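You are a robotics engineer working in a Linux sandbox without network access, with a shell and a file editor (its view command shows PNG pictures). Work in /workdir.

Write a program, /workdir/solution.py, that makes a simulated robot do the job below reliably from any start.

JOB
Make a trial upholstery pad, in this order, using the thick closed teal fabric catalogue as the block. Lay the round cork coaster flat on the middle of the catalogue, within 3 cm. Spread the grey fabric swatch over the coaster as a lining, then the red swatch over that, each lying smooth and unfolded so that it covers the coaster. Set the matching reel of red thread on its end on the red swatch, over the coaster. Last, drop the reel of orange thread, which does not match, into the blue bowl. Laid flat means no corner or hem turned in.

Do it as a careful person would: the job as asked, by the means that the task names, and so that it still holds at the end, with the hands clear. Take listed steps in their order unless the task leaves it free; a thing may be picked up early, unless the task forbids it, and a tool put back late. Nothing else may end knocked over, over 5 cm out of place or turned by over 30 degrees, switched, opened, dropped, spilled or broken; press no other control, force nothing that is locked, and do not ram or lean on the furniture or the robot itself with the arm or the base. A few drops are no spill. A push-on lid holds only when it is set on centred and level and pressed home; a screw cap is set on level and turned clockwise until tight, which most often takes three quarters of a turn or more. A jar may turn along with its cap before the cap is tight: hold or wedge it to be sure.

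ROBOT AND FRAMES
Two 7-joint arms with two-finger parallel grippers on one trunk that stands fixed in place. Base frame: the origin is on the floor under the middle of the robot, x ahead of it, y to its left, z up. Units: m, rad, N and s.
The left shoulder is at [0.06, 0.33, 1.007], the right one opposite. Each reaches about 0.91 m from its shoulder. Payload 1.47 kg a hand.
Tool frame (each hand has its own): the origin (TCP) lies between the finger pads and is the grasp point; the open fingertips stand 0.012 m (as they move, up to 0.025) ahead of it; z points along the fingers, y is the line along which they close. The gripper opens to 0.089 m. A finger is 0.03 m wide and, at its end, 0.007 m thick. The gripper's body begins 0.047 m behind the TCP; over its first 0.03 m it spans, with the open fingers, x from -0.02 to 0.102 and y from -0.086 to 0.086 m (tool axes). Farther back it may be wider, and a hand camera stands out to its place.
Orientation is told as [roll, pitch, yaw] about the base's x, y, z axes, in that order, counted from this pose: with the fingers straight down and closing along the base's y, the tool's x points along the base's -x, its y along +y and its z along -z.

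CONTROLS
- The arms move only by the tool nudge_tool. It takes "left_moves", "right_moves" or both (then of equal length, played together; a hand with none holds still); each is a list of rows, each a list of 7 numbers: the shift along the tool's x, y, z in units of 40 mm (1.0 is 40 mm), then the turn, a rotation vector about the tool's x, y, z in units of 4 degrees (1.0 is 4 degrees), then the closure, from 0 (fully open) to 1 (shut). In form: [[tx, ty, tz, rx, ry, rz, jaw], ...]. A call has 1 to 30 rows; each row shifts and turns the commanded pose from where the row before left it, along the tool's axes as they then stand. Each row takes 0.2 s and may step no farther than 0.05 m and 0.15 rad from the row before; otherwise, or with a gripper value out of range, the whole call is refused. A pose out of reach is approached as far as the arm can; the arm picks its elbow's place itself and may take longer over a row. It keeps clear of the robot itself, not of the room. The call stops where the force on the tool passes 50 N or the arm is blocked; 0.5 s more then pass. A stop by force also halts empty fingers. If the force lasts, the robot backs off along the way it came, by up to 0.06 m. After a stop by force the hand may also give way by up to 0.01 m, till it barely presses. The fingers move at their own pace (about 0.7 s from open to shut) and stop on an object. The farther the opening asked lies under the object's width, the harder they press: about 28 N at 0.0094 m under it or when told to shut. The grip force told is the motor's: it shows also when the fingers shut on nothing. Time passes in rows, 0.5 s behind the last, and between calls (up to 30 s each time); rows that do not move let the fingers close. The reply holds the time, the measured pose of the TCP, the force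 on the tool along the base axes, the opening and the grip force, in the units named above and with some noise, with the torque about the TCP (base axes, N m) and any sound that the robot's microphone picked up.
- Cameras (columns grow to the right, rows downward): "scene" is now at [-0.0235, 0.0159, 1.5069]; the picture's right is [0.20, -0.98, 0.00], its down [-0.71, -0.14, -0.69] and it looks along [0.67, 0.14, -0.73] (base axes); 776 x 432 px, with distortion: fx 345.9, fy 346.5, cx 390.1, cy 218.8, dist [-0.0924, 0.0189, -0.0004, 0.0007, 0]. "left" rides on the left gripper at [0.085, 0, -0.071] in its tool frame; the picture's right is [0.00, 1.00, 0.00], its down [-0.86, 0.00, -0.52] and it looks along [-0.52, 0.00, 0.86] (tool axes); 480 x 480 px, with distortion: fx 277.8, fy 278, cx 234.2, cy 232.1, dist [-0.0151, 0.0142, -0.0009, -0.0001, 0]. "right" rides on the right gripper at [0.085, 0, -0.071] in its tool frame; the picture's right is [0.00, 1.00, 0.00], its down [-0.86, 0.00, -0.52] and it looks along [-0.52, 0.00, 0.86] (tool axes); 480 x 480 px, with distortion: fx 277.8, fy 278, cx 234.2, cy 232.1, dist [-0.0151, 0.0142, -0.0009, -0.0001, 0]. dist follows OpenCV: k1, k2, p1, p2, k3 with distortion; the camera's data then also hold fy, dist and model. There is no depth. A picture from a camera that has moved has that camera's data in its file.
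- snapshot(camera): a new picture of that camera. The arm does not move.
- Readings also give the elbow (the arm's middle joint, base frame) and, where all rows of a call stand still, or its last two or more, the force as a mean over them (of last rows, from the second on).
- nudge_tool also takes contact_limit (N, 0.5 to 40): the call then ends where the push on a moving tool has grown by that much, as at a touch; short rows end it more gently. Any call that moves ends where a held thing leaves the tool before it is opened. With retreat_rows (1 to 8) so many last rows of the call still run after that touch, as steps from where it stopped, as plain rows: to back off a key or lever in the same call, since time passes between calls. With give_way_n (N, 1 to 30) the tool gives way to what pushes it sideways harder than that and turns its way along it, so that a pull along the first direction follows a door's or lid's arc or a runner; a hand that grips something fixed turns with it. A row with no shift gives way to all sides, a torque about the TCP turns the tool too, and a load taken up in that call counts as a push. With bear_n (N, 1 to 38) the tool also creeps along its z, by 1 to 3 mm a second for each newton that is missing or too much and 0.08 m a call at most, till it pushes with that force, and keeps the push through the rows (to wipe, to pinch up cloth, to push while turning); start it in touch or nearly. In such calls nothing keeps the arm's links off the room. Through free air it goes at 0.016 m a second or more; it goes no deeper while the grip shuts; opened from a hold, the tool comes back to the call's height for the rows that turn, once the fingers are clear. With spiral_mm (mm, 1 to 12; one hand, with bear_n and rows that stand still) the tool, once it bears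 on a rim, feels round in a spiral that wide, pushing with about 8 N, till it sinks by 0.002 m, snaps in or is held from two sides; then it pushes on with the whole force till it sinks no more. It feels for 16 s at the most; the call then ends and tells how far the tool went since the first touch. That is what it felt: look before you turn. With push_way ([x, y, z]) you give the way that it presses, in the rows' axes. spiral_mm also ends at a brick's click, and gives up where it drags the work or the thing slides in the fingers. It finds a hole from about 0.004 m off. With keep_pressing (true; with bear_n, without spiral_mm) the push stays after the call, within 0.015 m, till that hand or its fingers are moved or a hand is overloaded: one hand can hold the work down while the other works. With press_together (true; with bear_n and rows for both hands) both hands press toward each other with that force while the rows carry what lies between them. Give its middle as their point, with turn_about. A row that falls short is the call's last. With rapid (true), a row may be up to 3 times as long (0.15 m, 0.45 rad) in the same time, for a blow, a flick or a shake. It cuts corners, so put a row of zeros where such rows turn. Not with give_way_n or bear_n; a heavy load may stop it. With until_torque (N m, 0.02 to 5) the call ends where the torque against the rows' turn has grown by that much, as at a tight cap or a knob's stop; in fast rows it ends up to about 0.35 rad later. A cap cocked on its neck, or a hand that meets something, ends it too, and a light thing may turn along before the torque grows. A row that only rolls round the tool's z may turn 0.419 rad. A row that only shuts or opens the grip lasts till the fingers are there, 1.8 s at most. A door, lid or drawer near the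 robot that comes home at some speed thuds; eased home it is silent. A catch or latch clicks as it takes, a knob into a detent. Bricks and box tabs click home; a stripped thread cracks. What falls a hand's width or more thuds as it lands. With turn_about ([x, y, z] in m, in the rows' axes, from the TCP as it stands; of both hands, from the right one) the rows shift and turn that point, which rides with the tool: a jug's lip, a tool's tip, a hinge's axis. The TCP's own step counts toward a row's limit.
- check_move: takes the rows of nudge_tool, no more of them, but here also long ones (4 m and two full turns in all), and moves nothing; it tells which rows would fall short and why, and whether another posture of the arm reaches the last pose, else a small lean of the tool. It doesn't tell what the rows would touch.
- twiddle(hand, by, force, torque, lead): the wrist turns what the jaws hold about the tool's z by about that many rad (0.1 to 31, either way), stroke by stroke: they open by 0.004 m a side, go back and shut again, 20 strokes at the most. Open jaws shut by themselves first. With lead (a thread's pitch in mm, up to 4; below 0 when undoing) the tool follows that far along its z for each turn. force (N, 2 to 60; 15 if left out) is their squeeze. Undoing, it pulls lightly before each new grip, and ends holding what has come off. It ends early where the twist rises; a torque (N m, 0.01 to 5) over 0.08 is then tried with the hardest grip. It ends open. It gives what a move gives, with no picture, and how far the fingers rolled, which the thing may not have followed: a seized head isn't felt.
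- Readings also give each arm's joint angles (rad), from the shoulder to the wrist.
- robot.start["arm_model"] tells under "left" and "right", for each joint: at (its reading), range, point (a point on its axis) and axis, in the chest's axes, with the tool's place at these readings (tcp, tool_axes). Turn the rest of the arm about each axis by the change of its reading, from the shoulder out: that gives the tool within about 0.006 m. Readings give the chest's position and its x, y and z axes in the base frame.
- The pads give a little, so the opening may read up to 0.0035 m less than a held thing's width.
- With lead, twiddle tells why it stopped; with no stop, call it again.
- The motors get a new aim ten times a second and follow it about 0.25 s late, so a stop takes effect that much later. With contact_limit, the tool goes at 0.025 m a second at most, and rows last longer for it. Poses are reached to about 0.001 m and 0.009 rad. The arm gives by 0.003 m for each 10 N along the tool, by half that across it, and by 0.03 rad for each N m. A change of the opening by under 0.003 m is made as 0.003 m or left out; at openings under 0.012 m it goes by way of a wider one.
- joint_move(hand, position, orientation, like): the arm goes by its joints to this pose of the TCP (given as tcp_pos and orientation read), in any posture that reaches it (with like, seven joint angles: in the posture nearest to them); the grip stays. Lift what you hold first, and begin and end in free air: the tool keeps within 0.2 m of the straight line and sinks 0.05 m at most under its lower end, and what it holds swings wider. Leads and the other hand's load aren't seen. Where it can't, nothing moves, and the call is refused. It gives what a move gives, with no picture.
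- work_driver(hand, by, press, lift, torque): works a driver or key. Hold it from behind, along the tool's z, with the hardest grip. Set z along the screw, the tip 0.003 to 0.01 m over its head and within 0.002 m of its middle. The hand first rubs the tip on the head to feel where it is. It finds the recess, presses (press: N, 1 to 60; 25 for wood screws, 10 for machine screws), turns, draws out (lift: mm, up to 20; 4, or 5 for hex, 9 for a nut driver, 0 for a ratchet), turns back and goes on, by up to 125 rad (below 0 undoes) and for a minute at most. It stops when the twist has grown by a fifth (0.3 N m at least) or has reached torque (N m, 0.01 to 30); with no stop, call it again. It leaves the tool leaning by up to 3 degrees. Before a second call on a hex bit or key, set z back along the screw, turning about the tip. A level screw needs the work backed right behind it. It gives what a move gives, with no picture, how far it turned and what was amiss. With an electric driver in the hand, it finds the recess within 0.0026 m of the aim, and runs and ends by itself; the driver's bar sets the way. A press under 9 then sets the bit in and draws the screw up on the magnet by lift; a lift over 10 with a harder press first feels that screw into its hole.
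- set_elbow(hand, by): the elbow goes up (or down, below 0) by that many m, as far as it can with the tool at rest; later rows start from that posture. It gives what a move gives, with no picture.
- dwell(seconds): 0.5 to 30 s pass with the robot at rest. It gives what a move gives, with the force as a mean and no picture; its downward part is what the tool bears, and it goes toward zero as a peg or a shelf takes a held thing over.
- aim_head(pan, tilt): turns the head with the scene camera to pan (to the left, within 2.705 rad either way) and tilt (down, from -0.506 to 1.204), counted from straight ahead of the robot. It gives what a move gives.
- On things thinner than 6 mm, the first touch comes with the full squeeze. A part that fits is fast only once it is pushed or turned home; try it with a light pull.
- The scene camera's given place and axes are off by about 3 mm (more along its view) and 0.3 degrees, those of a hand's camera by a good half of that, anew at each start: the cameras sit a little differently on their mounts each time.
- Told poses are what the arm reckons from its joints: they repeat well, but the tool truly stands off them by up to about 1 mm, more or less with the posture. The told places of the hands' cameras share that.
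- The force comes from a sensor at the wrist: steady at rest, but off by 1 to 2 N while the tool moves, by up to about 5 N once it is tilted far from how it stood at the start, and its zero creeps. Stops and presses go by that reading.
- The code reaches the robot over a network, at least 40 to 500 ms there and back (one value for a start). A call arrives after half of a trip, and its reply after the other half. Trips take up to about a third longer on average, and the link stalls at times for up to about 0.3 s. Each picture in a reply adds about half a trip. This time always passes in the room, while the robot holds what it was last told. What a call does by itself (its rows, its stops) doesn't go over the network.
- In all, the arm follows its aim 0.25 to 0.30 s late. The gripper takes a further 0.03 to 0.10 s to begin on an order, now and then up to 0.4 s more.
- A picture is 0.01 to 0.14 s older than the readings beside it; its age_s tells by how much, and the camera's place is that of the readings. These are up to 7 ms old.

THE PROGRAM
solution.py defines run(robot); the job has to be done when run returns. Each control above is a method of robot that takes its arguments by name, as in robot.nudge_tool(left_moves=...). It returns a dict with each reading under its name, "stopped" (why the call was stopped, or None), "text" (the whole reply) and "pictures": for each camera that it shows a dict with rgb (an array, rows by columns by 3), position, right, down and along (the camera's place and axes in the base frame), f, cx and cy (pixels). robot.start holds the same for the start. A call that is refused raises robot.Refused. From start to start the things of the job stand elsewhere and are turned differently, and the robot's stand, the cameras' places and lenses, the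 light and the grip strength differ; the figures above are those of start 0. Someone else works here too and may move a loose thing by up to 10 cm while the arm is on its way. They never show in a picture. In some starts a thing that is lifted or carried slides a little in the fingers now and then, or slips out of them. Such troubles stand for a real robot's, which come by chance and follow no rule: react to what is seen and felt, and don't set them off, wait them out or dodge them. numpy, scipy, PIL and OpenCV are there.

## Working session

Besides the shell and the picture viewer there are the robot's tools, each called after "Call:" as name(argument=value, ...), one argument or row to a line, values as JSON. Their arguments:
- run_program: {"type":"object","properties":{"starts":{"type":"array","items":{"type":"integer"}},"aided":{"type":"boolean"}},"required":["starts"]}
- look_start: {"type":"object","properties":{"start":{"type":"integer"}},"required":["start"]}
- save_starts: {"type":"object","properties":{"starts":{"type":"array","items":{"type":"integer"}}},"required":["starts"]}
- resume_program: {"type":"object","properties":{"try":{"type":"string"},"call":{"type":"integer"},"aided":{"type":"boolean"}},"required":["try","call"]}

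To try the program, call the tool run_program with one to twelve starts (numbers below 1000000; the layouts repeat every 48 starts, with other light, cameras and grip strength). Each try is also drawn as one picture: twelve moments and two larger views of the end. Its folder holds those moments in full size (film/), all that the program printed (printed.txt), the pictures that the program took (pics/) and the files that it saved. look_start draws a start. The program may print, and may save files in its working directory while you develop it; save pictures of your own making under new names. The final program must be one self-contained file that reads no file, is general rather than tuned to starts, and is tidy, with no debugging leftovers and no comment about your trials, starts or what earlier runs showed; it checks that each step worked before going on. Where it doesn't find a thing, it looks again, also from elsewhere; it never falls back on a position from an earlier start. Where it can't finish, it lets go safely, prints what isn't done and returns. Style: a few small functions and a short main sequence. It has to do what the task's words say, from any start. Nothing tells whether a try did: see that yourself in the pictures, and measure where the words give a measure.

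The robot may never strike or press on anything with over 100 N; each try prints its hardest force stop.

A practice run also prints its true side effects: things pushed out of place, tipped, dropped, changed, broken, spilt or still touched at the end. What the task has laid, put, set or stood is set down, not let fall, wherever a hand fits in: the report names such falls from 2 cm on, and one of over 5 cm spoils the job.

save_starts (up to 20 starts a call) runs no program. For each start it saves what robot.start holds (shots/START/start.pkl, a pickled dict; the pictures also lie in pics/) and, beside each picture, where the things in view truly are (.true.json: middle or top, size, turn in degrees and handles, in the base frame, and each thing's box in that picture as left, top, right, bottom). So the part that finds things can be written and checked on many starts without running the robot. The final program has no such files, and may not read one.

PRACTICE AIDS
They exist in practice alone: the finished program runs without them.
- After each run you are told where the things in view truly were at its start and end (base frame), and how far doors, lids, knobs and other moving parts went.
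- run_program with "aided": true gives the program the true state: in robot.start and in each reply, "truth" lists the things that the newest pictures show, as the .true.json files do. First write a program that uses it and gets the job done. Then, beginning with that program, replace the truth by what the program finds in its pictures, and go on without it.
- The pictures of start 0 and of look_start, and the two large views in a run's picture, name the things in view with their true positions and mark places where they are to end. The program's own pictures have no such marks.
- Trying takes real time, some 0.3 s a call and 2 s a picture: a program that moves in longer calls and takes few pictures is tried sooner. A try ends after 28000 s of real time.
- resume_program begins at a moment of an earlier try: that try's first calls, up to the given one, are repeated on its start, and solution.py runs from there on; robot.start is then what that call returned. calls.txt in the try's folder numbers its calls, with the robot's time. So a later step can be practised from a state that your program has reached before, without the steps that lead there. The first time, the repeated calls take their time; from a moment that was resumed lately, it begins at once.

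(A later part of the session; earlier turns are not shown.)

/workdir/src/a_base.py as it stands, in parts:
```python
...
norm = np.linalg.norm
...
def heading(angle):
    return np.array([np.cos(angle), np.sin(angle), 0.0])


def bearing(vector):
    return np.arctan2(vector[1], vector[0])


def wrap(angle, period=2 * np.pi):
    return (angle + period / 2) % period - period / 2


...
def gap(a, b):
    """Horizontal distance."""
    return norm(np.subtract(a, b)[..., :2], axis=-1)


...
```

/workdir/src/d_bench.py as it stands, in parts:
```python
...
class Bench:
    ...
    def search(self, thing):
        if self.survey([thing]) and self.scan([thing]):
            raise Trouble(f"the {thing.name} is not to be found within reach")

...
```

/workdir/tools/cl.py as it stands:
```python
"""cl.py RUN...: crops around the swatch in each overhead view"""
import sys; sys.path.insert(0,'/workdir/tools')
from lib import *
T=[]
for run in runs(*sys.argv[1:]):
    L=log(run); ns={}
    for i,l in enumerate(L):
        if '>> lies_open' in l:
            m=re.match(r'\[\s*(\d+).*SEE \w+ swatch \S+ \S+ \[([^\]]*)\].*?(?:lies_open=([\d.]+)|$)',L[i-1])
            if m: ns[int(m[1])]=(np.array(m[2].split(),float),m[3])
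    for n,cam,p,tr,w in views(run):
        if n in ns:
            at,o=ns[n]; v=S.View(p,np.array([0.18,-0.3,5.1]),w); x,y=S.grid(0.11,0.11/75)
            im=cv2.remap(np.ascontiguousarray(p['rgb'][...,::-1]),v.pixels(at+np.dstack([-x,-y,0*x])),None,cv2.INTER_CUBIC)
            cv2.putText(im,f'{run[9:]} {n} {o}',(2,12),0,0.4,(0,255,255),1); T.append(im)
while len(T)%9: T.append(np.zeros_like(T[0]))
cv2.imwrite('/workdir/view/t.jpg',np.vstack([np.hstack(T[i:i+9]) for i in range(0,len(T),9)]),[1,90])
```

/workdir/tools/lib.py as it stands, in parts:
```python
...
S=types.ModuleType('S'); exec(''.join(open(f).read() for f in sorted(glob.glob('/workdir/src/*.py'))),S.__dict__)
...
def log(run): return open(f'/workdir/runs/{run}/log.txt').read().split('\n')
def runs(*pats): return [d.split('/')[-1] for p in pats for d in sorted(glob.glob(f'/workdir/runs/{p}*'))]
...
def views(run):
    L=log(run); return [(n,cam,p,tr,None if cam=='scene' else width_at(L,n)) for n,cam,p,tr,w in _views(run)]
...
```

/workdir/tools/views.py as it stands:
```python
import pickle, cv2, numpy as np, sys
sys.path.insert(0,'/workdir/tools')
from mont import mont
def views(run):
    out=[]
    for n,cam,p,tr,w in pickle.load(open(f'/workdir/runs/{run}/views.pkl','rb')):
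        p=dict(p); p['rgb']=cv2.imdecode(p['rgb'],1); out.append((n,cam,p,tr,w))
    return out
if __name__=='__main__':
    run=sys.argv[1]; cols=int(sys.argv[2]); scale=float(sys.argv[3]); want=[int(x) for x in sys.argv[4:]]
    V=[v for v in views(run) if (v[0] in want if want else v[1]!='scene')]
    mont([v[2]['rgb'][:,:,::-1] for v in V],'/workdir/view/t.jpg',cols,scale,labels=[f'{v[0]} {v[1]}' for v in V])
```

Call:
run_program(
  starts=[6013,6014,6015,6016,6017,6018,6019,6020,6021,6022,6023,6024],
  aided=true,
)

```text
start 6013: the program ran to its end; ended at 407 s after 203 calls; force stops 0; side effects: none; picture: runs/093_start6013/film.png
truly, at the start (base frame, m): coaster middle [0.548, 0.523, 0.753], turned -77.0 degrees; fabric catalogue middle [0.472, 0.097, 0.764], turned 179.0 degrees; fabric swatch middle [0.746, 0.139, 0.751], its own corners [[0.679, 0.203, 0.751], [0.683, 0.074, 0.751], [0.812, 0.076, 0.751], [0.808, 0.205, 0.751]], 100% lying open; coaster top [0.548, 0.523, 0.756], turned -77.0 degrees; fabric swatch middle [0.746, -0.021, 0.751], its own corners [[0.684, 0.048, 0.752], [0.678, -0.082, 0.751], [0.807, -0.089, 0.751], [0.813, 0.041, 0.751]], 100% lying open; thread spool middle [0.642, -0.082, 0.771], turned -131.0 degrees; thread spool middle [0.499, -0.077, 0.771], turned 67.0 degrees; slop bowl middle [0.525, -0.514, 0.793], turned 54.0 degrees; spare sofa leg middle [0.75, -0.21, 0.879], turned -86.0 degrees; fabric catalogue cover middle [0.472, 0.094, 0.776], turned to -0.0 degrees (shut 0.0, open 178.0)
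truly, at the end (base frame, m): fabric catalogue middle [0.472, 0.097, 0.764], turned 179.0 degrees; fabric swatch middle [0.472, 0.102, 0.786], its own corners [[0.53, 0.036, 0.779], [0.407, 0.053, 0.779], [0.411, 0.163, 0.779], [0.535, 0.162, 0.779]], 93% lying open; coaster top [0.47, 0.1, 0.784], turned -53.0 degrees; fabric swatch middle [0.746, -0.021, 0.751], its own corners [[0.684, 0.048, 0.752], [0.678, -0.082, 0.751], [0.807, -0.089, 0.751], [0.813, 0.041, 0.751]], 100% lying open; thread spool middle [0.642, -0.082, 0.771], turned -131.0 degrees; thread spool middle [0.499, -0.077, 0.771], turned 67.0 degrees; slop bowl middle [0.525, -0.514, 0.793], turned 54.0 degrees
truly, parts that move: fabric catalogue cover turns from 0 (shut) to 178 (open) degrees: -0 at the start, -0 to -0 on the way, -0 at the end; sewing drawer slides from 0 (shut) to 320 (open) mm: 0 at the start, 0 to 0 on the way, 0 at the end; sticky lint roll turns from 0 (shut) to 360 (open) degrees: -0 at the start, -0 to -0 on the way, -0 at the end; dial turns from 0 (shut) to 355 (open) degrees: 0 at the start, 0 to 0 on the way, 0 at the end
Stopped: the grey swatch does not come to its place. Not done: spread the grey swatch; spread the red swatch.

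start 6014: the program ran to its end; ended at 322 s after 167 calls; force stops 0; side effects: none; picture: runs/093_start6014/film.png
truly, at the start (base frame, m): coaster middle [0.489, 0.301, 0.753], turned 132.0 degrees; fabric catalogue middle [0.497, 0.068, 0.764], turned 135.0 degrees; fabric swatch middle [0.746, 0.139, 0.751], its own corners [[0.679, 0.203, 0.751], [0.683, 0.074, 0.751], [0.812, 0.076, 0.751], [0.808, 0.205, 0.751]], 100% lying open; coaster top [0.489, 0.301, 0.756], turned 132.0 degrees; fabric swatch middle [0.746, -0.021, 0.751], its own corners [[0.684, 0.047, 0.752], [0.678, -0.082, 0.751], [0.807, -0.089, 0.751], [0.813, 0.04, 0.751]], 100% lying open; thread spool middle [0.451, -0.125, 0.771], turned 176.0 degrees; thread spool middle [0.441, -0.271, 0.771], turned -30.0 degrees; slop bowl middle [0.516, -0.535, 0.793], turned 156.0 degrees; fabric catalogue cover middle [0.495, 0.065, 0.776], turned to -0.0 degrees (shut 0.0, open 178.0)
truly, at the end (base frame, m): coaster middle [0.497, 0.065, 0.781], turned 152.0 degrees; fabric catalogue middle [0.497, 0.068, 0.764], turned 135.0 degrees; fabric swatch middle [0.498, 0.063, 0.783], its own corners [[0.501, 0.153, 0.779], [0.408, 0.063, 0.779], [0.499, -0.028, 0.779], [0.585, 0.068, 0.779]], 100% lying open; coaster top [0.497, 0.065, 0.784], turned 152.0 degrees; fabric swatch middle [0.507, 0.067, 0.787], its own corners [[0.418, 0.047, 0.788], [0.528, -0.019, 0.781], [0.594, 0.087, 0.779], [0.488, 0.152, 0.781]], 99% lying open; thread spool middle [0.451, -0.125, 0.771], turned 176.0 degrees; thread spool middle [0.441, -0.271, 0.771], turned -30.0 degrees; slop bowl middle [0.516, -0.535, 0.793], turned 156.0 degrees
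truly, parts that move: fabric catalogue cover turns from 0 (shut) to 178 (open) degrees: -0 at the start, -0 to -0 on the way, -0 at the end; sewing drawer slides from 0 (shut) to 320 (open) mm: 0 at the start, 0 to 0 on the way, 0 at the end; sticky lint roll turns from 0 (shut) to 360 (open) degrees: -0 at the start, -0 to -0 on the way, -0 at the end; dial turns from 0 (shut) to 355 (open) degrees: 0 at the start, 0 to 0 on the way, 0 at the end

start 6015: the program ran to its end; ended at 350 s after 176 calls; force stops 0; side effects: none; picture: runs/093_start6015/film.png
truly, at the start (base frame, m): coaster middle [0.281, 0.565, 0.753], turned 134.0 degrees; fabric catalogue middle [0.472, 0.448, 0.764], turned -31.0 degrees; fabric swatch middle [0.535, 0.661, 0.751], its own corners [[0.443, 0.659, 0.751], [0.537, 0.57, 0.751], [0.627, 0.663, 0.751], [0.533, 0.752, 0.751]], 100% lying open; coaster top [0.281, 0.565, 0.756], turned 134.0 degrees; fabric swatch middle [0.648, 0.548, 0.751], its own corners [[0.556, 0.552, 0.752], [0.644, 0.457, 0.751], [0.74, 0.544, 0.751], [0.652, 0.639, 0.751]], 100% lying open; thread spool middle [0.378, 0.337, 0.771], turned 26.0 degrees; thread spool middle [0.578, 0.245, 0.771], turned -45.0 degrees; slop bowl middle [0.807, 0.107, 0.793], turned 170.0 degrees
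truly, at the end (base frame, m): fabric catalogue middle [0.472, 0.448, 0.764], turned -31.0 degrees; fabric swatch middle [0.479, 0.448, 0.783], its own corners [[0.395, 0.412, 0.779], [0.516, 0.368, 0.779], [0.562, 0.482, 0.779], [0.443, 0.531, 0.779]], 100% lying open; coaster top [0.475, 0.452, 0.784], turned 166.0 degrees; fabric swatch middle [0.482, 0.455, 0.786], its own corners [[0.396, 0.422, 0.782], [0.515, 0.374, 0.781], [0.566, 0.485, 0.78], [0.455, 0.536, 0.779]], 98% lying open; thread spool middle [0.378, 0.337, 0.771], turned 26.0 degrees; thread spool middle [0.578, 0.245, 0.771], turned -45.0 degrees; slop bowl middle [0.807, 0.107, 0.793], turned 170.0 degrees
truly, parts that move: fabric catalogue cover turns from 0 (shut) to 178 (open) degrees: -0 at the start, -0 to -0 on the way, -0 at the end; sewing drawer slides from 0 (shut) to 320 (open) mm: 0 at the start, 0 to 0 on the way, 0 at the end; sticky lint roll turns from 0 (shut) to 360 (open) degrees: -0 at the start, -0 to -0 on the way, -0 at the end; dial turns from 0 (shut) to 355 (open) degrees: 0 at the start, 0 to 0 on the way, 0 at the end

start 6016: the program ran to its end; ended at 241 s after 134 calls; force stops 0; side effects: none; picture: runs/093_start6016/film.png
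truly, at the start (base frame, m): coaster middle [0.583, 0.29, 0.753], turned -127.0 degrees; fabric catalogue middle [0.519, -0.074, 0.764], turned -75.0 degrees; fabric swatch middle [0.796, 0.039, 0.751], its own corners [[0.729, 0.103, 0.751], [0.733, -0.026, 0.751], [0.862, -0.024, 0.751], [0.858, 0.105, 0.751]], 100% lying open; coaster top [0.583, 0.29, 0.756], turned -127.0 degrees; fabric swatch middle [0.796, -0.121, 0.751], its own corners [[0.734, -0.052, 0.752], [0.728, -0.182, 0.751], [0.857, -0.189, 0.751], [0.863, -0.059, 0.751]], 100% lying open; thread spool middle [0.599, -0.262, 0.771], turned -164.0 degrees; thread spool middle [0.482, -0.29, 0.771], turned -104.0 degrees; slop bowl middle [0.56, -0.465, 0.793], turned -39.0 degrees; fabric catalogue cover middle [0.522, -0.073, 0.776], turned to -0.0 degrees (shut 0.0, open 178.0)
truly, at the end (base frame, m): coaster middle [0.521, -0.08, 0.781], turned -102.0 degrees; fabric catalogue middle [0.519, -0.074, 0.764], turned -75.0 degrees; fabric swatch middle [0.513, -0.077, 0.783], its own corners [[0.577, -0.013, 0.779], [0.448, -0.015, 0.779], [0.451, -0.144, 0.779], [0.58, -0.137, 0.779]], 100% lying open; coaster top [0.521, -0.08, 0.784], turned -102.0 degrees; fabric swatch middle [0.524, -0.075, 0.786], its own corners [[0.437, -0.049, 0.779], [0.501, -0.161, 0.779], [0.607, -0.101, 0.788], [0.548, 0.01, 0.779]], 100% lying open; thread spool middle [0.599, -0.262, 0.771], turned -164.0 degrees; thread spool middle [0.482, -0.29, 0.771], turned -104.0 degrees; slop bowl middle [0.56, -0.465, 0.793], turned -39.0 degrees
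truly, parts that move: fabric catalogue cover turns from 0 (shut) to 178 (open) degrees: -0 at the start, -0 to -0 on the way, -0 at the end; sewing drawer slides from 0 (shut) to 320 (open) mm: 0 at the start, 0 to 0 on the way, 0 at the end; sticky lint roll turns from 0 (shut) to 360 (open) degrees: -0 at the start, -0 to -0 on the way, -0 at the end; dial turns from 0 (shut) to 355 (open) degrees: 0 at the start, 0 to 0 on the way, 0 at the end

start 6017: the program ran to its end; ended at 389 s after 206 calls; force stops 0; side effects: none; picture: runs/093_start6017/film.png
truly, at the start (base frame, m): coaster middle [0.631, 0.46, 0.753], turned -89.0 degrees; fabric catalogue middle [0.582, 0.278, 0.764], turned -3.0 degrees; fabric swatch middle [0.796, 0.139, 0.751], its own corners [[0.729, 0.203, 0.751], [0.733, 0.074, 0.751], [0.862, 0.076, 0.751], [0.858, 0.205, 0.751]], 100% lying open; coaster top [0.631, 0.46, 0.756], turned -89.0 degrees; fabric swatch middle [0.796, -0.021, 0.751], its own corners [[0.734, 0.047, 0.752], [0.728, -0.082, 0.751], [0.857, -0.089, 0.751], [0.863, 0.04, 0.751]], 100% lying open; thread spool middle [0.592, -0.128, 0.771], turned 96.0 degrees; thread spool middle [0.472, 0.014, 0.771], turned 7.0 degrees; slop bowl middle [0.602, -0.279, 0.793], turned -146.0 degrees; fabric catalogue cover middle [0.582, 0.282, 0.776], turned to -0.0 degrees (shut 0.0, open 178.0); fabric swatch middle [0.796, 0.459, 0.751], its own corners [[0.728, 0.522, 0.751], [0.734, 0.392, 0.751], [0.863, 0.397, 0.751], [0.857, 0.526, 0.751]], 100% lying open; fabric swatch middle [0.796, 0.299, 0.751], its own corners [[0.736, 0.37, 0.751], [0.726, 0.24, 0.751], [0.855, 0.229, 0.751], [0.865, 0.358, 0.752]], 100% lying open
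truly, at the end (base frame, m): fabric catalogue middle [0.582, 0.278, 0.764], turned -3.0 degrees; fabric swatch middle [0.59, 0.264, 0.783], its own corners [[0.508, 0.305, 0.779], [0.55, 0.183, 0.779], [0.67, 0.221, 0.779], [0.63, 0.344, 0.779]], 100% lying open; coaster top [0.585, 0.277, 0.784], turned -67.0 degrees; fabric swatch middle [0.584, 0.273, 0.787], its own corners [[0.513, 0.218, 0.779], [0.639, 0.205, 0.78], [0.656, 0.324, 0.779], [0.528, 0.341, 0.779]], 96% lying open; thread spool middle [0.592, -0.128, 0.771], turned 96.0 degrees; thread spool middle [0.472, 0.014, 0.771], turned 7.0 degrees; slop bowl middle [0.602, -0.279, 0.793], turned -146.0 degrees
truly, parts that move: fabric catalogue cover turns from 0 (shut) to 178 (open) degrees: -0 at the start, -0 to -0 on the way, -0 at the end; sewing drawer slides from 0 (shut) to 320 (open) mm: 0 at the start, 0 to 0 on the way, 0 at the end; sticky lint roll turns from 0 (shut) to 360 (open) degrees: -0 at the start, -0 to -0 on the way, -0 at the end; dial turns from 0 (shut) to 355 (open) degrees: 0 at the start, 0 to 0 on the way, 0 at the end

start 6018: the program ran to its end; ended at 542 s after 290 calls; force stops 0; side effects: none; picture: runs/093_start6018/film.png
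truly, at the start (base frame, m): coaster middle [0.56, 0.315, 0.753], turned -57.0 degrees; fabric catalogue middle [0.587, -0.089, 0.764], turned 13.0 degrees; fabric swatch middle [0.796, 0.039, 0.751], its own corners [[0.729, 0.103, 0.751], [0.733, -0.026, 0.751], [0.862, -0.024, 0.751], [0.858, 0.105, 0.751]], 100% lying open; coaster top [0.56, 0.315, 0.756], turned -57.0 degrees; fabric swatch middle [0.796, -0.121, 0.751], its own corners [[0.734, -0.052, 0.752], [0.728, -0.182, 0.751], [0.857, -0.189, 0.751], [0.863, -0.059, 0.751]], 100% lying open; thread spool middle [0.693, -0.319, 0.771], turned -123.0 degrees; thread spool middle [0.612, -0.234, 0.771], turned -36.0 degrees; slop bowl middle [0.553, -0.359, 0.793], turned -11.0 degrees; fabric catalogue cover middle [0.587, -0.086, 0.776], turned to -0.0 degrees (shut 0.0, open 178.0)
truly, at the end (base frame, m): fabric catalogue middle [0.587, -0.09, 0.764], turned 13.0 degrees; fabric swatch middle [0.593, -0.097, 0.784], its own corners [[0.659, -0.158, 0.779], [0.653, -0.031, 0.779], [0.528, -0.036, 0.779], [0.538, -0.165, 0.779]], 97% lying open; coaster top [0.592, -0.093, 0.784], turned -29.0 degrees; fabric swatch middle [0.786, -0.127, 0.759], its own corners [[0.793, -0.205, 0.753], [0.71, -0.13, 0.751], [0.777, -0.041, 0.756], [0.793, -0.143, 0.752]], 70% lying open; thread spool middle [0.693, -0.319, 0.771], turned -123.0 degrees; thread spool middle [0.612, -0.234, 0.771], turned -36.0 degrees; slop bowl middle [0.553, -0.359, 0.793], turned -11.0 degrees
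truly, parts that move: fabric catalogue cover turns from 0 (shut) to 178 (open) degrees: -0 at the start, -0 to -0 on the way, -0 at the end; sewing drawer slides from 0 (shut) to 320 (open) mm: 0 at the start, 0 to 0 on the way, 0 at the end; sticky lint roll turns from 0 (shut) to 360 (open) degrees: -0 at the start, -0 to -0 on the way, -0 at the end; dial turns from 0 (shut) to 355 (open) degrees: 0 at the start, 0 to 0 on the way, 0 at the end
Stopped: the red swatch does not come to its place. Not done: spread the red swatch.

start 6019: the program ran to its end; ended at 327 s after 162 calls; force stops 0; side effects: none; picture: runs/093_start6019/film.png
truly, at the start (base frame, m): coaster middle [0.541, 0.187, 0.753], turned -146.0 degrees; fabric catalogue middle [0.621, -0.177, 0.764], turned 16.0 degrees; fabric swatch middle [0.846, 0.039, 0.751], its own corners [[0.779, 0.103, 0.751], [0.783, -0.026, 0.751], [0.912, -0.024, 0.751], [0.908, 0.105, 0.751]], 100% lying open; coaster top [0.541, 0.187, 0.756], turned -146.0 degrees; fabric swatch middle [0.846, -0.121, 0.751], its own corners [[0.784, -0.053, 0.752], [0.778, -0.182, 0.751], [0.907, -0.189, 0.751], [0.913, -0.06, 0.751]], 100% lying open; thread spool middle [0.518, -0.411, 0.771], turned -176.0 degrees; thread spool middle [0.673, -0.493, 0.771], turned 96.0 degrees; slop bowl middle [0.615, -0.636, 0.793], turned 82.0 degrees
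truly, at the end (base frame, m): coaster middle [0.626, -0.177, 0.781], turned -129.0 degrees; fabric catalogue middle [0.621, -0.177, 0.764], turned 16.0 degrees; fabric swatch middle [0.61, -0.185, 0.783], its own corners [[0.654, -0.106, 0.779], [0.53, -0.143, 0.779], [0.568, -0.266, 0.779], [0.69, -0.223, 0.779]], 100% lying open; coaster top [0.626, -0.177, 0.784], turned -129.0 degrees; fabric swatch middle [0.629, -0.179, 0.786], its own corners [[0.547, -0.14, 0.781], [0.593, -0.26, 0.78], [0.707, -0.217, 0.779], [0.667, -0.098, 0.779]], 100% lying open; thread spool middle [0.518, -0.411, 0.771], turned -176.0 degrees; thread spool middle [0.673, -0.493, 0.771], turned 96.0 degrees; slop bowl middle [0.615, -0.636, 0.793], turned 82.0 degrees
truly, parts that move: fabric catalogue cover turns from 0 (shut) to 178 (open) degrees: -0 at the start, -0 to -0 on the way, -0 at the end; sewing drawer slides from 0 (shut) to 320 (open) mm: 0 at the start, 0 to 0 on the way, 0 at the end; sticky lint roll turns from 0 (shut) to 360 (open) degrees: -0 at the start, -0 to -0 on the way, -0 at the end; dial turns from 0 (shut) to 355 (open) degrees: 0 at the start, 0 to 0 on the way, 0 at the end

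start 6020: the program ran to its end; ended at 586 s after 306 calls; force stops 0; side effects: none; picture: runs/093_start6020/film.png
truly, at the start (base frame, m): coaster middle [0.648, 0.324, 0.753], turned 96.0 degrees; fabric catalogue middle [0.536, 0.103, 0.764], turned 91.0 degrees; fabric swatch middle [0.796, 0.089, 0.751], its own corners [[0.729, 0.153, 0.751], [0.733, 0.024, 0.751], [0.862, 0.026, 0.751], [0.858, 0.155, 0.751]], 100% lying open; coaster top [0.648, 0.324, 0.756], turned 96.0 degrees; fabric swatch middle [0.796, -0.071, 0.751], its own corners [[0.734, -0.003, 0.752], [0.728, -0.132, 0.751], [0.857, -0.139, 0.751], [0.863, -0.01, 0.751]], 100% lying open; thread spool middle [0.541, -0.263, 0.771], turned -71.0 degrees; thread spool middle [0.7, -0.251, 0.771], turned -23.0 degrees; slop bowl middle [0.523, -0.559, 0.793], turned -40.0 degrees; fabric catalogue cover middle [0.532, 0.103, 0.776], turned to -0.0 degrees (shut 0.0, open 178.0)
truly, at the end (base frame, m): fabric catalogue middle [0.536, 0.103, 0.764], turned 91.0 degrees; fabric swatch middle [0.544, 0.1, 0.784], its own corners [[0.466, 0.145, 0.779], [0.504, 0.022, 0.78], [0.623, 0.055, 0.779], [0.584, 0.178, 0.779]], 100% lying open; coaster top [0.541, 0.103, 0.784], turned 119.0 degrees; fabric swatch middle [0.743, -0.032, 0.758], its own corners [[0.739, 0.028, 0.751], [0.707, -0.091, 0.751], [0.787, -0.098, 0.753], [0.803, 0.025, 0.751]], 70% lying open; thread spool middle [0.541, -0.263, 0.771], turned -71.0 degrees; thread spool middle [0.7, -0.251, 0.771], turned -23.0 degrees; slop bowl middle [0.523, -0.559, 0.793], turned -40.0 degrees
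truly, parts that move: fabric catalogue cover turns from 0 (shut) to 178 (open) degrees: -0 at the start, -0 to -0 on the way, -0 at the end; sewing drawer slides from 0 (shut) to 320 (open) mm: 0 at the start, 0 to 0 on the way, 0 at the end; sticky lint roll turns from 0 (shut) to 360 (open) degrees: -0 at the start, -0 to -0 on the way, -0 at the end; dial turns from 0 (shut) to 355 (open) degrees: 0 at the start, 0 to 0 on the way, 0 at the end
Stopped: the red swatch does not come to its place. Not done: spread the red swatch.

start 6021: the program ran to its end; ended at 274 s after 153 calls; force stops 0; side effects: swatch on the floor; picture: runs/093_start6021/film.png
truly, at the start (base frame, m): coaster middle [0.563, 0.353, 0.753], turned 30.0 degrees; fabric catalogue middle [0.532, -0.018, 0.764], turned 63.0 degrees; fabric swatch middle [0.796, 0.089, 0.751], its own corners [[0.729, 0.153, 0.751], [0.733, 0.024, 0.751], [0.862, 0.026, 0.751], [0.858, 0.155, 0.751]], 100% lying open; coaster top [0.563, 0.353, 0.756], turned 30.0 degrees; fabric swatch middle [0.796, -0.071, 0.751], its own corners [[0.734, -0.003, 0.752], [0.728, -0.132, 0.751], [0.857, -0.139, 0.751], [0.863, -0.01, 0.751]], 100% lying open; thread spool middle [0.48, -0.23, 0.771], turned -48.0 degrees; thread spool middle [0.696, -0.206, 0.771], turned 35.0 degrees; slop bowl middle [0.616, -0.333, 0.793], turned -178.0 degrees; fabric catalogue cover middle [0.529, -0.016, 0.776], turned to -0.0 degrees (shut 0.0, open 178.0)
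truly, at the end (base frame, m): fabric catalogue middle [0.532, -0.018, 0.764], turned 63.0 degrees; fabric swatch middle [0.534, -0.017, 0.784], its own corners [[0.496, 0.066, 0.779], [0.455, -0.057, 0.779], [0.571, -0.099, 0.779], [0.613, 0.022, 0.779]], 100% lying open; coaster top [0.534, -0.018, 0.784], turned 49.0 degrees; fabric swatch middle [0.389, 0.033, 0.002], its own corners [[0.41, -0.057, 0.001], [0.304, 0.012, 0.006], [0.366, 0.121, 0.001], [0.474, 0.053, 0.004]], 99% lying open; thread spool middle [0.48, -0.23, 0.771], turned -48.0 degrees; thread spool middle [0.696, -0.206, 0.771], turned 35.0 degrees; slop bowl middle [0.616, -0.333, 0.793], turned -178.0 degrees
truly, parts that move: fabric catalogue cover turns from 0 (shut) to 178 (open) degrees: -0 at the start, -0 to -0 on the way, -0 at the end; sewing drawer slides from 0 (shut) to 320 (open) mm: 0 at the start, 0 to 0 on the way, 0 at the end; sticky lint roll turns from 0 (shut) to 360 (open) degrees: -0 at the start, -0 to -0 on the way, -0 at the end; dial turns from 0 (shut) to 355 (open) degrees: 0 at the start, 0 to 0 on the way, 0 at the end
Stopped: the red swatch is not to be found within reach. Not done: spread the red swatch.

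start 6022: the program ran to its end; ended at 450 s after 240 calls; force stops 0; side effects: none; picture: runs/093_start6022/film.png
truly, at the start (base frame, m): coaster middle [0.474, 0.394, 0.753], turned 37.0 degrees; fabric catalogue middle [0.5, 0.151, 0.764], turned 89.0 degrees; fabric swatch middle [0.746, 0.139, 0.751], its own corners [[0.679, 0.203, 0.751], [0.683, 0.074, 0.751], [0.812, 0.076, 0.751], [0.808, 0.205, 0.751]], 100% lying open; coaster top [0.474, 0.394, 0.756], turned 37.0 degrees; fabric swatch middle [0.746, -0.021, 0.751], its own corners [[0.684, 0.048, 0.752], [0.678, -0.082, 0.751], [0.807, -0.089, 0.751], [0.813, 0.041, 0.751]], 100% lying open; thread spool middle [0.643, -0.175, 0.771], turned -97.0 degrees; thread spool middle [0.447, -0.105, 0.771], turned 73.0 degrees; slop bowl middle [0.508, -0.493, 0.793], turned -26.0 degrees; fabric catalogue cover middle [0.497, 0.151, 0.776], turned to -0.0 degrees (shut 0.0, open 178.0); spare sofa leg middle [0.75, -0.21, 0.879], turned -86.0 degrees
truly, at the end (base frame, m): fabric catalogue middle [0.501, 0.151, 0.764], turned 89.0 degrees; fabric swatch middle [0.505, 0.139, 0.784], its own corners [[0.44, 0.083, 0.779], [0.568, 0.077, 0.779], [0.568, 0.202, 0.779], [0.473, 0.167, 0.798]], 94% lying open; coaster top [0.501, 0.151, 0.784], turned 57.0 degrees; fabric swatch middle [0.513, 0.141, 0.788], its own corners [[0.441, 0.195, 0.804], [0.463, 0.07, 0.779], [0.583, 0.087, 0.779], [0.565, 0.212, 0.78]], 97% lying open; thread spool middle [0.643, -0.175, 0.771], turned -97.0 degrees; thread spool middle [0.447, -0.105, 0.771], turned 73.0 degrees; slop bowl middle [0.508, -0.493, 0.793], turned -26.0 degrees
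truly, parts that move: fabric catalogue cover turns from 0 (shut) to 178 (open) degrees: -0 at the start, -0 to -0 on the way, -0 at the end; sewing drawer slides from 0 (shut) to 320 (open) mm: 0 at the start, 0 to 0 on the way, 0 at the end; sticky lint roll turns from 0 (shut) to 360 (open) degrees: -0 at the start, -0 to -0 on the way, -0 at the end; dial turns from 0 (shut) to 355 (open) degrees: 0 at the start, 0 to 0 on the way, 0 at the end

start 6023: the program ran to its end; ended at 642 s after 310 calls; force stops 0; side effects: none; picture: runs/093_start6023/film.png
truly, at the start (base frame, m): coaster middle [0.56, 0.466, 0.753], turned -94.0 degrees; fabric catalogue middle [0.556, 0.046, 0.764], turned -124.0 degrees; fabric swatch middle [0.796, 0.089, 0.751], its own corners [[0.729, 0.153, 0.751], [0.733, 0.024, 0.751], [0.862, 0.026, 0.751], [0.858, 0.155, 0.751]], 100% lying open; coaster top [0.56, 0.466, 0.756], turned -94.0 degrees; fabric swatch middle [0.796, -0.071, 0.751], its own corners [[0.734, -0.003, 0.752], [0.728, -0.132, 0.751], [0.857, -0.139, 0.751], [0.863, -0.01, 0.751]], 100% lying open; thread spool middle [0.688, -0.27, 0.771], turned 18.0 degrees; thread spool middle [0.7, -0.137, 0.771], turned -11.0 degrees; slop bowl middle [0.525, -0.366, 0.793], turned -39.0 degrees; fabric catalogue cover middle [0.559, 0.044, 0.776], turned to -0.0 degrees (shut 0.0, open 178.0); spare sofa leg middle [0.8, -0.26, 0.879], turned -86.0 degrees
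truly, at the end (base frame, m): fabric catalogue middle [0.556, 0.046, 0.764], turned -124.0 degrees; fabric swatch middle [0.552, 0.053, 0.783], its own corners [[0.54, 0.142, 0.779], [0.464, 0.037, 0.779], [0.566, -0.035, 0.779], [0.639, 0.071, 0.779]], 100% lying open; coaster top [0.557, 0.046, 0.784], turned -64.0 degrees; fabric swatch middle [0.55, 0.066, 0.79], its own corners [[0.569, -0.018, 0.784], [0.629, 0.093, 0.779], [0.523, 0.106, 0.783], [0.467, 0.053, 0.779]], 81% lying open; thread spool middle [0.688, -0.27, 0.771], turned 18.0 degrees; thread spool middle [0.7, -0.137, 0.771], turned -11.0 degrees; slop bowl middle [0.525, -0.366, 0.793], turned -39.0 degrees
truly, parts that move: fabric catalogue cover turns from 0 (shut) to 178 (open) degrees: -0 at the start, -0 to -0 on the way, -0 at the end; sewing drawer slides from 0 (shut) to 320 (open) mm: 0 at the start, 0 to 0 on the way, 0 at the end; sticky lint roll turns from 0 (shut) to 360 (open) degrees: -0 at the start, -0 to -0 on the way, -0 at the end; dial turns from 0 (shut) to 355 (open) degrees: 0 at the start, 0 to 0 on the way, 0 at the end
Stopped: the red swatch does not come to its place. Not done: spread the red swatch.

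start 6024: the program ran to its end; ended at 485 s after 249 calls; force stops 0; side effects: none; picture: runs/093_start6024/film.png
truly, at the start (base frame, m): coaster middle [0.498, 0.349, 0.753], turned -76.0 degrees; fabric catalogue middle [0.486, -0.081, 0.764], turned -93.0 degrees; fabric swatch middle [0.746, 0.039, 0.751], its own corners [[0.679, 0.103, 0.751], [0.683, -0.026, 0.751], [0.812, -0.024, 0.751], [0.808, 0.105, 0.751]], 100% lying open; coaster top [0.498, 0.349, 0.756], turned -76.0 degrees; fabric swatch middle [0.746, -0.121, 0.751], its own corners [[0.684, -0.053, 0.752], [0.678, -0.182, 0.751], [0.807, -0.189, 0.751], [0.813, -0.06, 0.751]], 100% lying open; thread spool middle [0.561, -0.369, 0.771], turned -107.0 degrees; thread spool middle [0.416, -0.383, 0.771], turned 13.0 degrees; slop bowl middle [0.463, -0.558, 0.793], turned 136.0 degrees; fabric catalogue cover middle [0.49, -0.081, 0.776], turned to -0.0 degrees (shut 0.0, open 178.0); spare sofa leg middle [0.75, -0.31, 0.879], turned -86.0 degrees
truly, at the end (base frame, m): coaster middle [0.491, -0.083, 0.781], turned -46.0 degrees; fabric catalogue middle [0.487, -0.081, 0.764], turned -93.0 degrees; fabric swatch middle [0.492, -0.072, 0.783], its own corners [[0.42, -0.015, 0.78], [0.439, -0.142, 0.779], [0.561, -0.129, 0.779], [0.546, -0.002, 0.779]], 100% lying open; coaster top [0.491, -0.083, 0.784], turned -46.0 degrees; fabric swatch middle [0.494, -0.081, 0.787], its own corners [[0.425, -0.025, 0.781], [0.441, -0.153, 0.78], [0.566, -0.131, 0.78], [0.544, -0.009, 0.783]], 97% lying open; thread spool middle [0.561, -0.369, 0.771], turned -107.0 degrees; thread spool middle [0.416, -0.383, 0.771], turned 13.0 degrees; slop bowl middle [0.463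, -0.558, 0.793], turned 136.0 degrees
truly, parts that move: fabric catalogue cover turns from 0 (shut) to 178 (open) degrees: -0 at the start, -0 to -0 on the way, -0 at the end; sewing drawer slides from 0 (shut) to 320 (open) mm: 0 at the start, 0 to 0 on the way, 0 at the end; sticky lint roll turns from 0 (shut) to 360 (open) degrees: -0 at the start, -0 to -0 on the way, -0 at the end; dial turns from 0 (shut) to 355 (open) degrees: 0 at the start, 0 to 0 on the way, 0 at the end
```

```bash
cd /workdir; for d in runs/093*; do echo "$(basename $d) $(grep -o "injected.*" $d/log.txt | cut -c15-60 | tr '\n' ';') $(grep VERDICT $d/log.txt | cut -d'|' -f2,3,6)"; grep "TAKE \[" $d/log.txt | grep -v "extra 0.0$" | cut -c1-90; grep -A12 Traceback $d/log.txt | tail -3; done; python3 tools/cl.py 093
```

```text
093_start6013 ('grey swatch', 'drape_over_coaster') 4;  margin 5 open 0.93 top 0.798 | reel 179 tilt 0 
[ 75  143.3] TAKE [0.732 0.126 0.75 ] way -21 side 0 extra 0.04
[123  242.0] TAKE [0.704 0.094 0.75 ] way -161 side 2 extra 0.04
093_start6014 ('grey swatch', 'drape') 22;('red swatch', 'drape_over_coaster') 14;  margin 10 open 1.0 top 0.79 | margin 6 open 0.99 top 0.795 | setbacks 3 slips 0 drapes 4 pinches 4
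[112  211.5] TAKE [0.532 0.133 0.778] way 70 side 0.3 extra 0.013
093_start6015 ('grey swatch', 'drape_over_coaster') 2;('red swatch', 'drape_over_coaster') 4;  margin 9 open 1.0 top 0.788 | margin 6 open 0.98 top 0.795 | setbacks 2 slips 0 drapes 5 pinches 5
[124  246.4] TAKE [0.595 0.548 0.75 ] way 84 side 0.8 extra -0.002
093_start6016 ('grey swatch', 'drape') 20;('red swatch', 'drape_over_coaster') 5;  margin 8 open 1.0 top 0.79 | margin 8 open 1.0 top 0.792 | setbacks 3 slips 0 drapes 3 pinches 3
093_start6017 ('grey swatch', 'drape_over_coaster') 5;('red swatch', 'drape_over_coaster') 8;  margin 0 open 1.0 top 0.787 | margin 6 open 0.96 top 0.793 | setbacks 2 slips 0 drapes 9 pinches 5
093_start6018 ('grey swatch', 'drape') 17;('red swatch', 'drape_over_coaster') 7;  margin 9 open 0.97 top 0.79 | reel 142 tilt 0 
[ 78  145.0] TAKE [ 0.536 -0.137  0.778] way -130 side -1.8 extra 0.012
[158  293.3] TAKE [ 0.668 -0.027  0.778] way 95 side 0.9 extra 0.004
[183  335.9] TAKE [ 0.743 -0.098  0.75 ] way -171 side 2 extra 0.04
[267  493.5] TAKE [ 0.61  -0.022  0.778] way 81 side -0.1 extra 0.025
093_start6019 ('grey swatch', 'drape') 21;('red swatch', 'drape') 6;  margin -2 open 1.0 top 0.791 | margin 11 open 1.0 top 0.793 | setbacks 4 slips 0 drapes 5 pinches 4
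[106  213.3] TAKE [ 0.673 -0.13   0.778] way -11 side -0.3 extra 0.025
093_start6020 ('grey swatch', 'drape') 21;('red swatch', 'drape_over_coaster') 6;  margin 9 open 1.0 top 0.792 | reel 366 tilt 0 
[127  218.2] TAKE [0.59  0.057 0.778] way -42 side 0.4 extra 0.019
[229  435.7] TAKE [0.578 0.052 0.778] way -51 side 0.3 extra 0.027
[250  476.1] TAKE [0.511 0.164 0.778] way 118 side 2.0 extra 0.007
093_start6021 ('grey swatch', 'drape_over_coaster') 4;('red swatch', 'drape') 6;  margin 12 open 1.0 top 0.792 | reel 219 tilt 0 
093_start6022 ('grey swatch', 'drape_over_coaster') 6;('red swatch', 'drape_over_coaster') 11;  margin -25 open 0.94 top 0.798 | margin 1 open 0.97 top 0.804 | setbacks 3 slips 0 drapes 7 pinches 7
[126  233.4] TAKE [0.462 0.083 0.778] way -122 side -1.4 extra 0.017
[190  352.6] TAKE [0.644 0.096 0.75 ] way -31 side -0.2 extra -0.005
093_start6023 ('grey swatch', 'drape_over_coaster') 9;('red swatch', 'drape_over_coaster') 8;  margin 3 open 1.0 top 0.789 | margin -9 open 0.81 top 0.802 | setbacks 6 slips 2 drapes 7 pinches 9
[ 78  145.4] TAKE [0.628 0.063 0.778] way 69 side 0.4 extra -0.006
[155  307.2] TAKE [ 0.687 -0.017  0.75 ] way -42 side -0.8 extra -0.01
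[213  434.6] TAKE [ 0.431 -0.08   0.75 ] way -135 side -1.0 extra 0.144
[244  498.8] TAKE [ 0.604 -0.004  0.778] way -52 side -0.2 extra 0.028
093_start6024 ('grey swatch', 'drape_over_coaster') 7;('red swatch', 'drape') 7;  margin 3 open 1.0 top 0.79 | margin 8 open 0.97 top 0.794 | setbacks 5 slips 1 drapes 7 pinches 8
[101  197.2] TAKE [ 0.542 -0.029  0.778] way 52 side 0.2 extra -0.004
[182  358.8] TAKE [ 0.536 -0.166  0.778] way -14 side -0.7 extra 0.001
[194  379.8] TAKE [ 0.539 -0.167  0.778] way 0 side -0.5 extra -0.002
```

View /workdir/view/t.jpg

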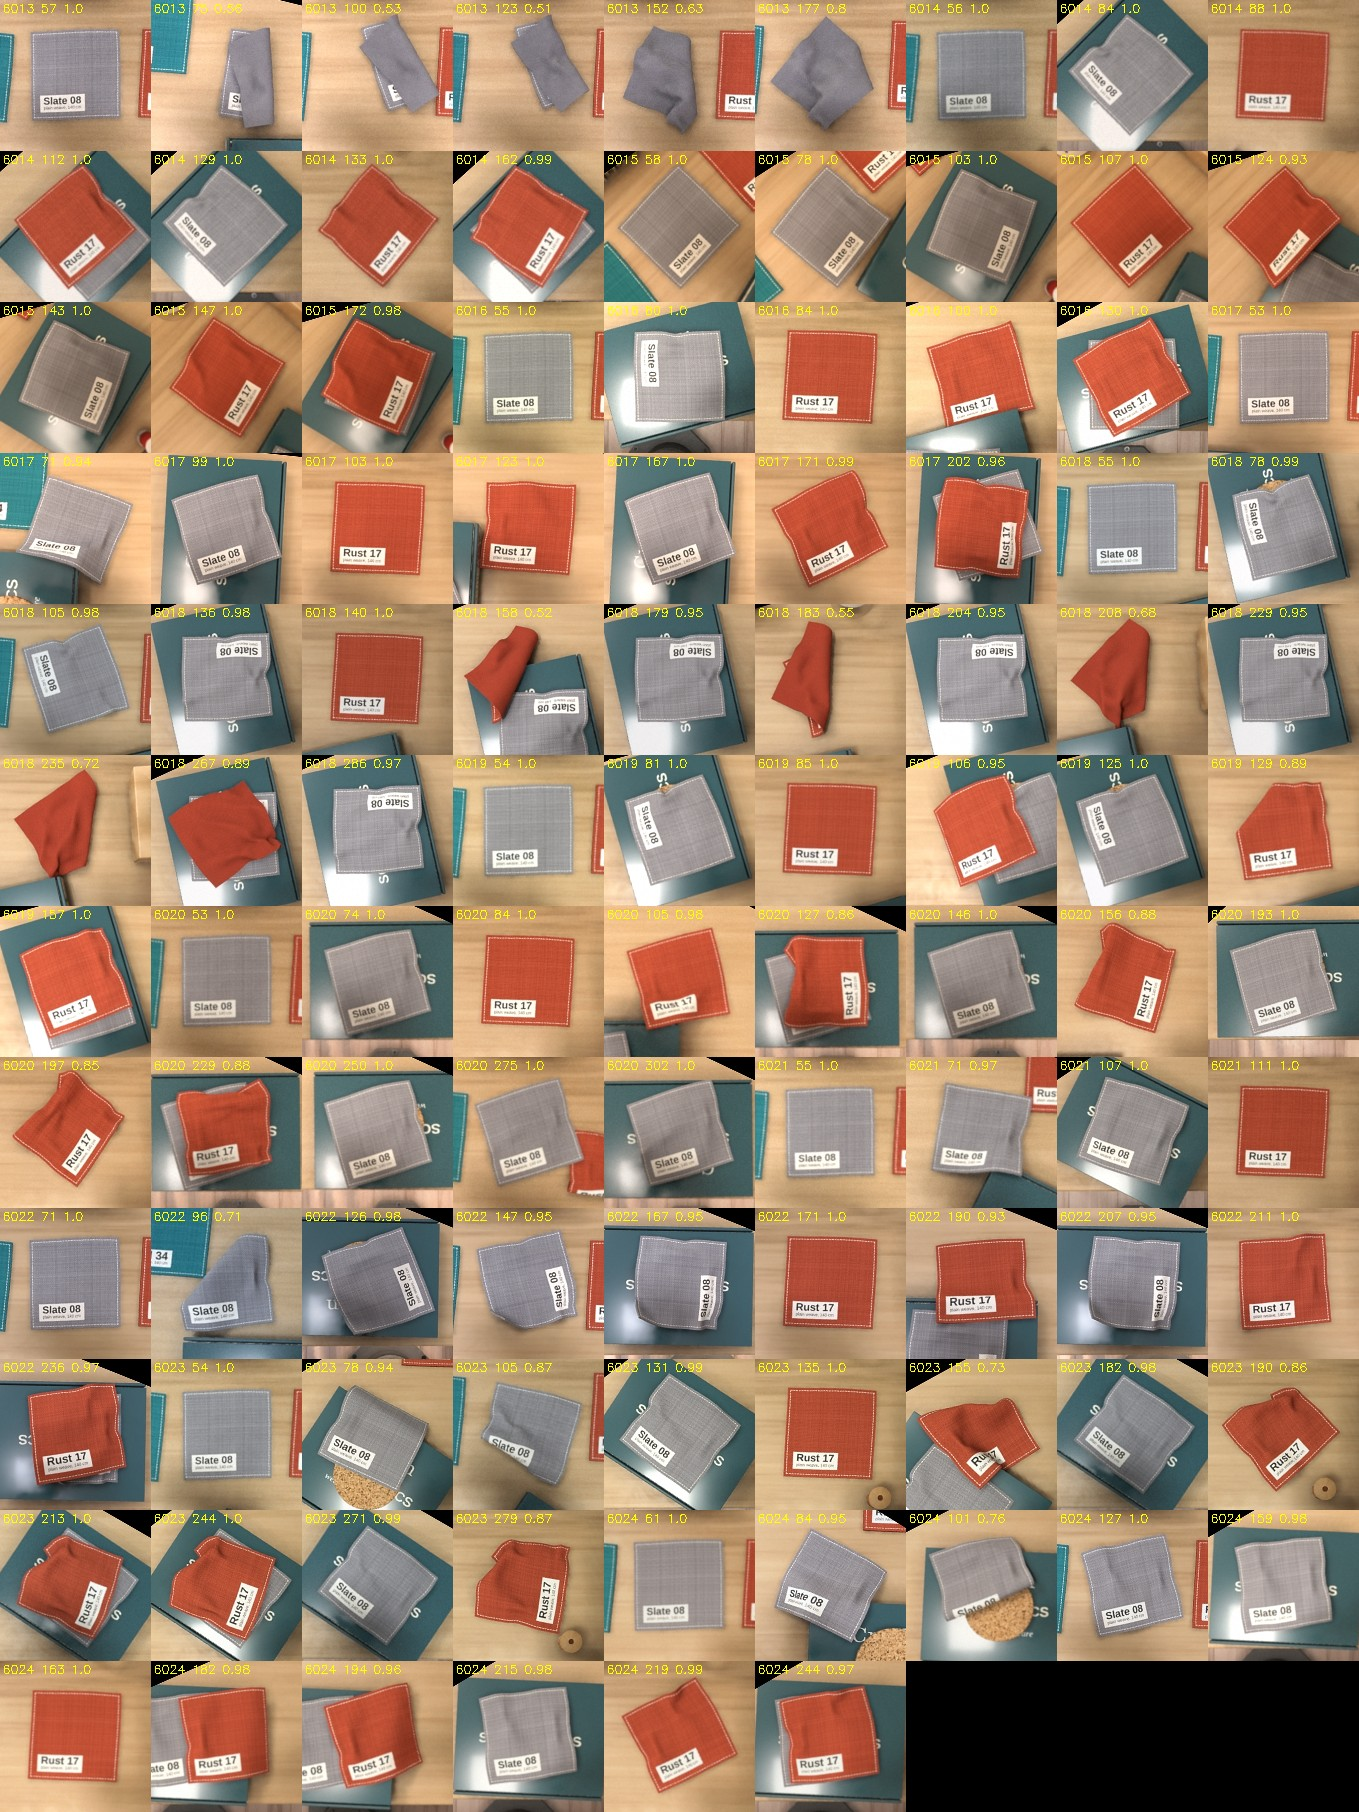

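```bash
cd /workdir; cat > tools/pinches.py <<'E'
import sys; sys.path.insert(0,'/workdir/tools')
from lib import *
for run in runs(*sys.argv[1:]):
    L=log(run); V=views(run)
    for i,l in enumerate(L):
        if '>> pinch_up' not in l: continue
        n=int(l[1:4]); m=re.search(r'nudge (\w) \[([^\]]*)\] w ([\d.]+)',L[i+1])
        if not m: continue
        t=[x for x in L[:i] if 'TAKE [' in x][-1]; k=re.search(r'TAKE \[([^\]]*)\] way (\S+) side (\S+) extra (\S+)',t)
        if k[4]!='0.0': continue
        spot=np.array(k[1].split(),float); way=np.radians(float(k[2]))
        n0=int(t[1:4]); tr=[v for v in V if v[0]<=n0][-1][3]
        sw=min([x for x in tr if x['name']=='fabric swatch'],key=lambda x:S.gap(x['centre'],spot))
        c=np.array(sw['own_corners']); mids=(c+np.roll(c,-1,0))/2; j=np.argmax(mids@S.heading(way))
        e=c[(j+1)%4]-c[j]; e[2]=0; e/=np.linalg.norm(e); nrm=np.array([e[1],-e[0],0]); nrm*=np.sign(nrm@S.heading(way))
        nxt=[x for x in L[i:] if '>> lies_open' in x]
        o=None
        if nxt:
            for q in [a for a,x in enumerate(L) if a>i and '>> lies_open' in x][:2]:
                if L[q-1].split('SEE')[1].split()[0]==[x for x in L[:i] if 'SEE' in x and 'swatch' in x][-1].split('SEE')[1].split()[0]:
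                    o=re.search(r'lies_open=([\d.]+)',L[q-1])[1]; break
        end=[a for a,x in enumerate(L) if a>i and '>> lies_open' in x]; seg='\n'.join(L[i:end[0] if end else None])
        if 'injected' in seg: continue
        print(run[9:],n,'hem',j,'in %2.0f'%((mids[j]-spot)@nrm*1000),'lat %3.0f'%((spot-mids[j])@e*1000),'ang %3.0f'%np.degrees(S.wrap(S.bearing(nrm)-way)),'w',m[3],'drapes',seg.count('>> drape '),'open',sw['lies_open'],'->',o)
E
python3 tools/pinches.py 093
```

```text
6013 105 hem 1 in -34 lat   5 ang   8 w 0.0036 drapes 1 open 0.53 -> 0.51
6013 157 hem 1 in 36 lat  10 ang   9 w 0.0019 drapes 1 open 0.63 -> 0.8
6013 182 hem 2 in 23 lat  -0 ang   1 w 0.0019 drapes 2 open 0.8 -> None
6014 139 hem 1 in 24 lat  -4 ang  -1 w 0.0024 drapes 2 open 1.0 -> 0.99
6015 82 hem 1 in 26 lat  -1 ang   0 w 0.0028 drapes 2 open 1.0 -> 1.0
6015 151 hem 1 in 25 lat  -1 ang  -0 w 0.0023 drapes 2 open 1.0 -> 0.98
6016 107 hem 1 in 21 lat   4 ang   3 w 0.002 drapes 2 open 1.0 -> 1.0
6017 76 hem 1 in 26 lat   2 ang   0 w 0.0021 drapes 2 open 0.94 -> 1.0
6017 133 hem 1 in 24 lat   0 ang   1 w 0.0049 drapes 5 open 1.0 -> 0.99
6017 179 hem 0 in 24 lat   2 ang   2 w 0.0021 drapes 2 open 0.99 -> 0.96
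6018 111 hem 0 in 21 lat   0 ang   0 w 0.0024 drapes 2 open 0.98 -> 0.98
6018 215 hem 2 in -16 lat  28 ang  -9 w 0.0035 drapes 1 open 0.68 -> 0.72
6018 244 hem 0 in 27 lat   2 ang  -3 w 0.0024 drapes 2 open 0.72 -> 0.89
6019 136 hem 1 in 26 lat   3 ang  -2 w 0.0023 drapes 2 open 0.89 -> 1.0
6020 110 hem 2 in 27 lat   1 ang  -1 w 0.005 drapes 1 open 0.98 -> 0.86
6020 161 hem 2 in 35 lat  -7 ang   6 w 0.0029 drapes 5 open 0.88 -> 0.85
6020 204 hem 3 in 24 lat   4 ang   3 w 0.004 drapes 2 open 0.85 -> 0.88
6020 281 hem 1 in 25 lat   0 ang  -0 w 0.0036 drapes 2 open 1.0 -> 1.0
6021 80 hem 3 in 26 lat  -1 ang   0 w 0.0065 drapes 2 open 0.97 -> 1.0
6022 101 hem 1 in 26 lat   2 ang   2 w 0.002 drapes 2 open 0.71 -> 0.98
6022 150 hem 0 in 24 lat  -1 ang  -1 w 0.0051 drapes 1 open 0.95 -> 0.95
6022 215 hem 1 in 27 lat  -1 ang   0 w 0.002 drapes 2 open 1.0 -> 0.97
6023 110 hem 1 in 23 lat   1 ang  -2 w 0.0023 drapes 1 open 0.87 -> 0.99
6023 195 hem 3 in 27 lat   4 ang   3 w 0.0076 drapes 1 open 0.86 -> 1.0
6023 288 hem 2 in 31 lat -18 ang  11 w 0.0017 drapes 2 open 0.87 -> None
6024 87 hem 2 in 26 lat  -2 ang  -1 w 0.0072 drapes 0 open 0.95 -> 0.76
6024 133 hem 1 in 23 lat  -3 ang   0 w 0.0023 drapes 2 open 1.0 -> 0.98
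6024 223 hem 3 in 23 lat   2 ang  -1 w 0.0023 drapes 2 open 0.99 -> 0.97
```

```bash
cd /workdir; python3 - <<'E'
import sys; sys.path.insert(0,'/workdir/tools')
from lib import *
R=[]
for run in runs('04','05','06','07','08','093'):
    try: L=log(run)
    except: continue
    cnt={}
    for i,l in enumerate(L):
        if '>> pinch_up' not in l: continue
        m=re.search(r'nudge (\w) \[([^\]]*)\] w ([\d.]+)',L[i+1])
        if not m: continue
        last=[x for x in L[:i] if 'SEE' in x and 'swatch' in x][-1]; name=last.split('SEE')[1].split()[0]
        cnt[name]=cnt.get(name,0)+1
        o0=re.search(r'lies_open=([\d.]+)',last)
        end=[a for a,x in enumerate(L) if a>i and '>> lies_open' in x]
        if not end or not o0: continue
        seg='\n'.join(L[i:end[0]])
        if 'injected' in seg or 'RAISED' in seg or 'put_back' in seg: continue
        o=re.search(r'lies_open=([\d.]+)',L[end[0]-1])
        if o: R.append((run,int(l[1:4]),name,cnt[name],float(m[3]),float(o0[1]),float(o[1]),seg.count('>> drape ')))
for first in True,False:
    for lo,hi in (0,.002),(.002,.003),(.003,.004),(.004,.01):
        x=[r for r in R if (r[3]==1)==first and lo<=r[4]<hi and r[5]>0.9]
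        print('first' if first else 'later',lo,hi,len(x),np.round(np.mean([r[6] for r in x]),3) if x else '',sorted(r[6] for r in x)[:6])
print([r for r in R if r[4]>=0.004])
print([r for r in R if r[6]<0.96 and r[5]>0.9])
E
```

```text
Traceback (most recent call last):
  File "<stdin>", line 12, in <module>
IndexError: list index out of range
```

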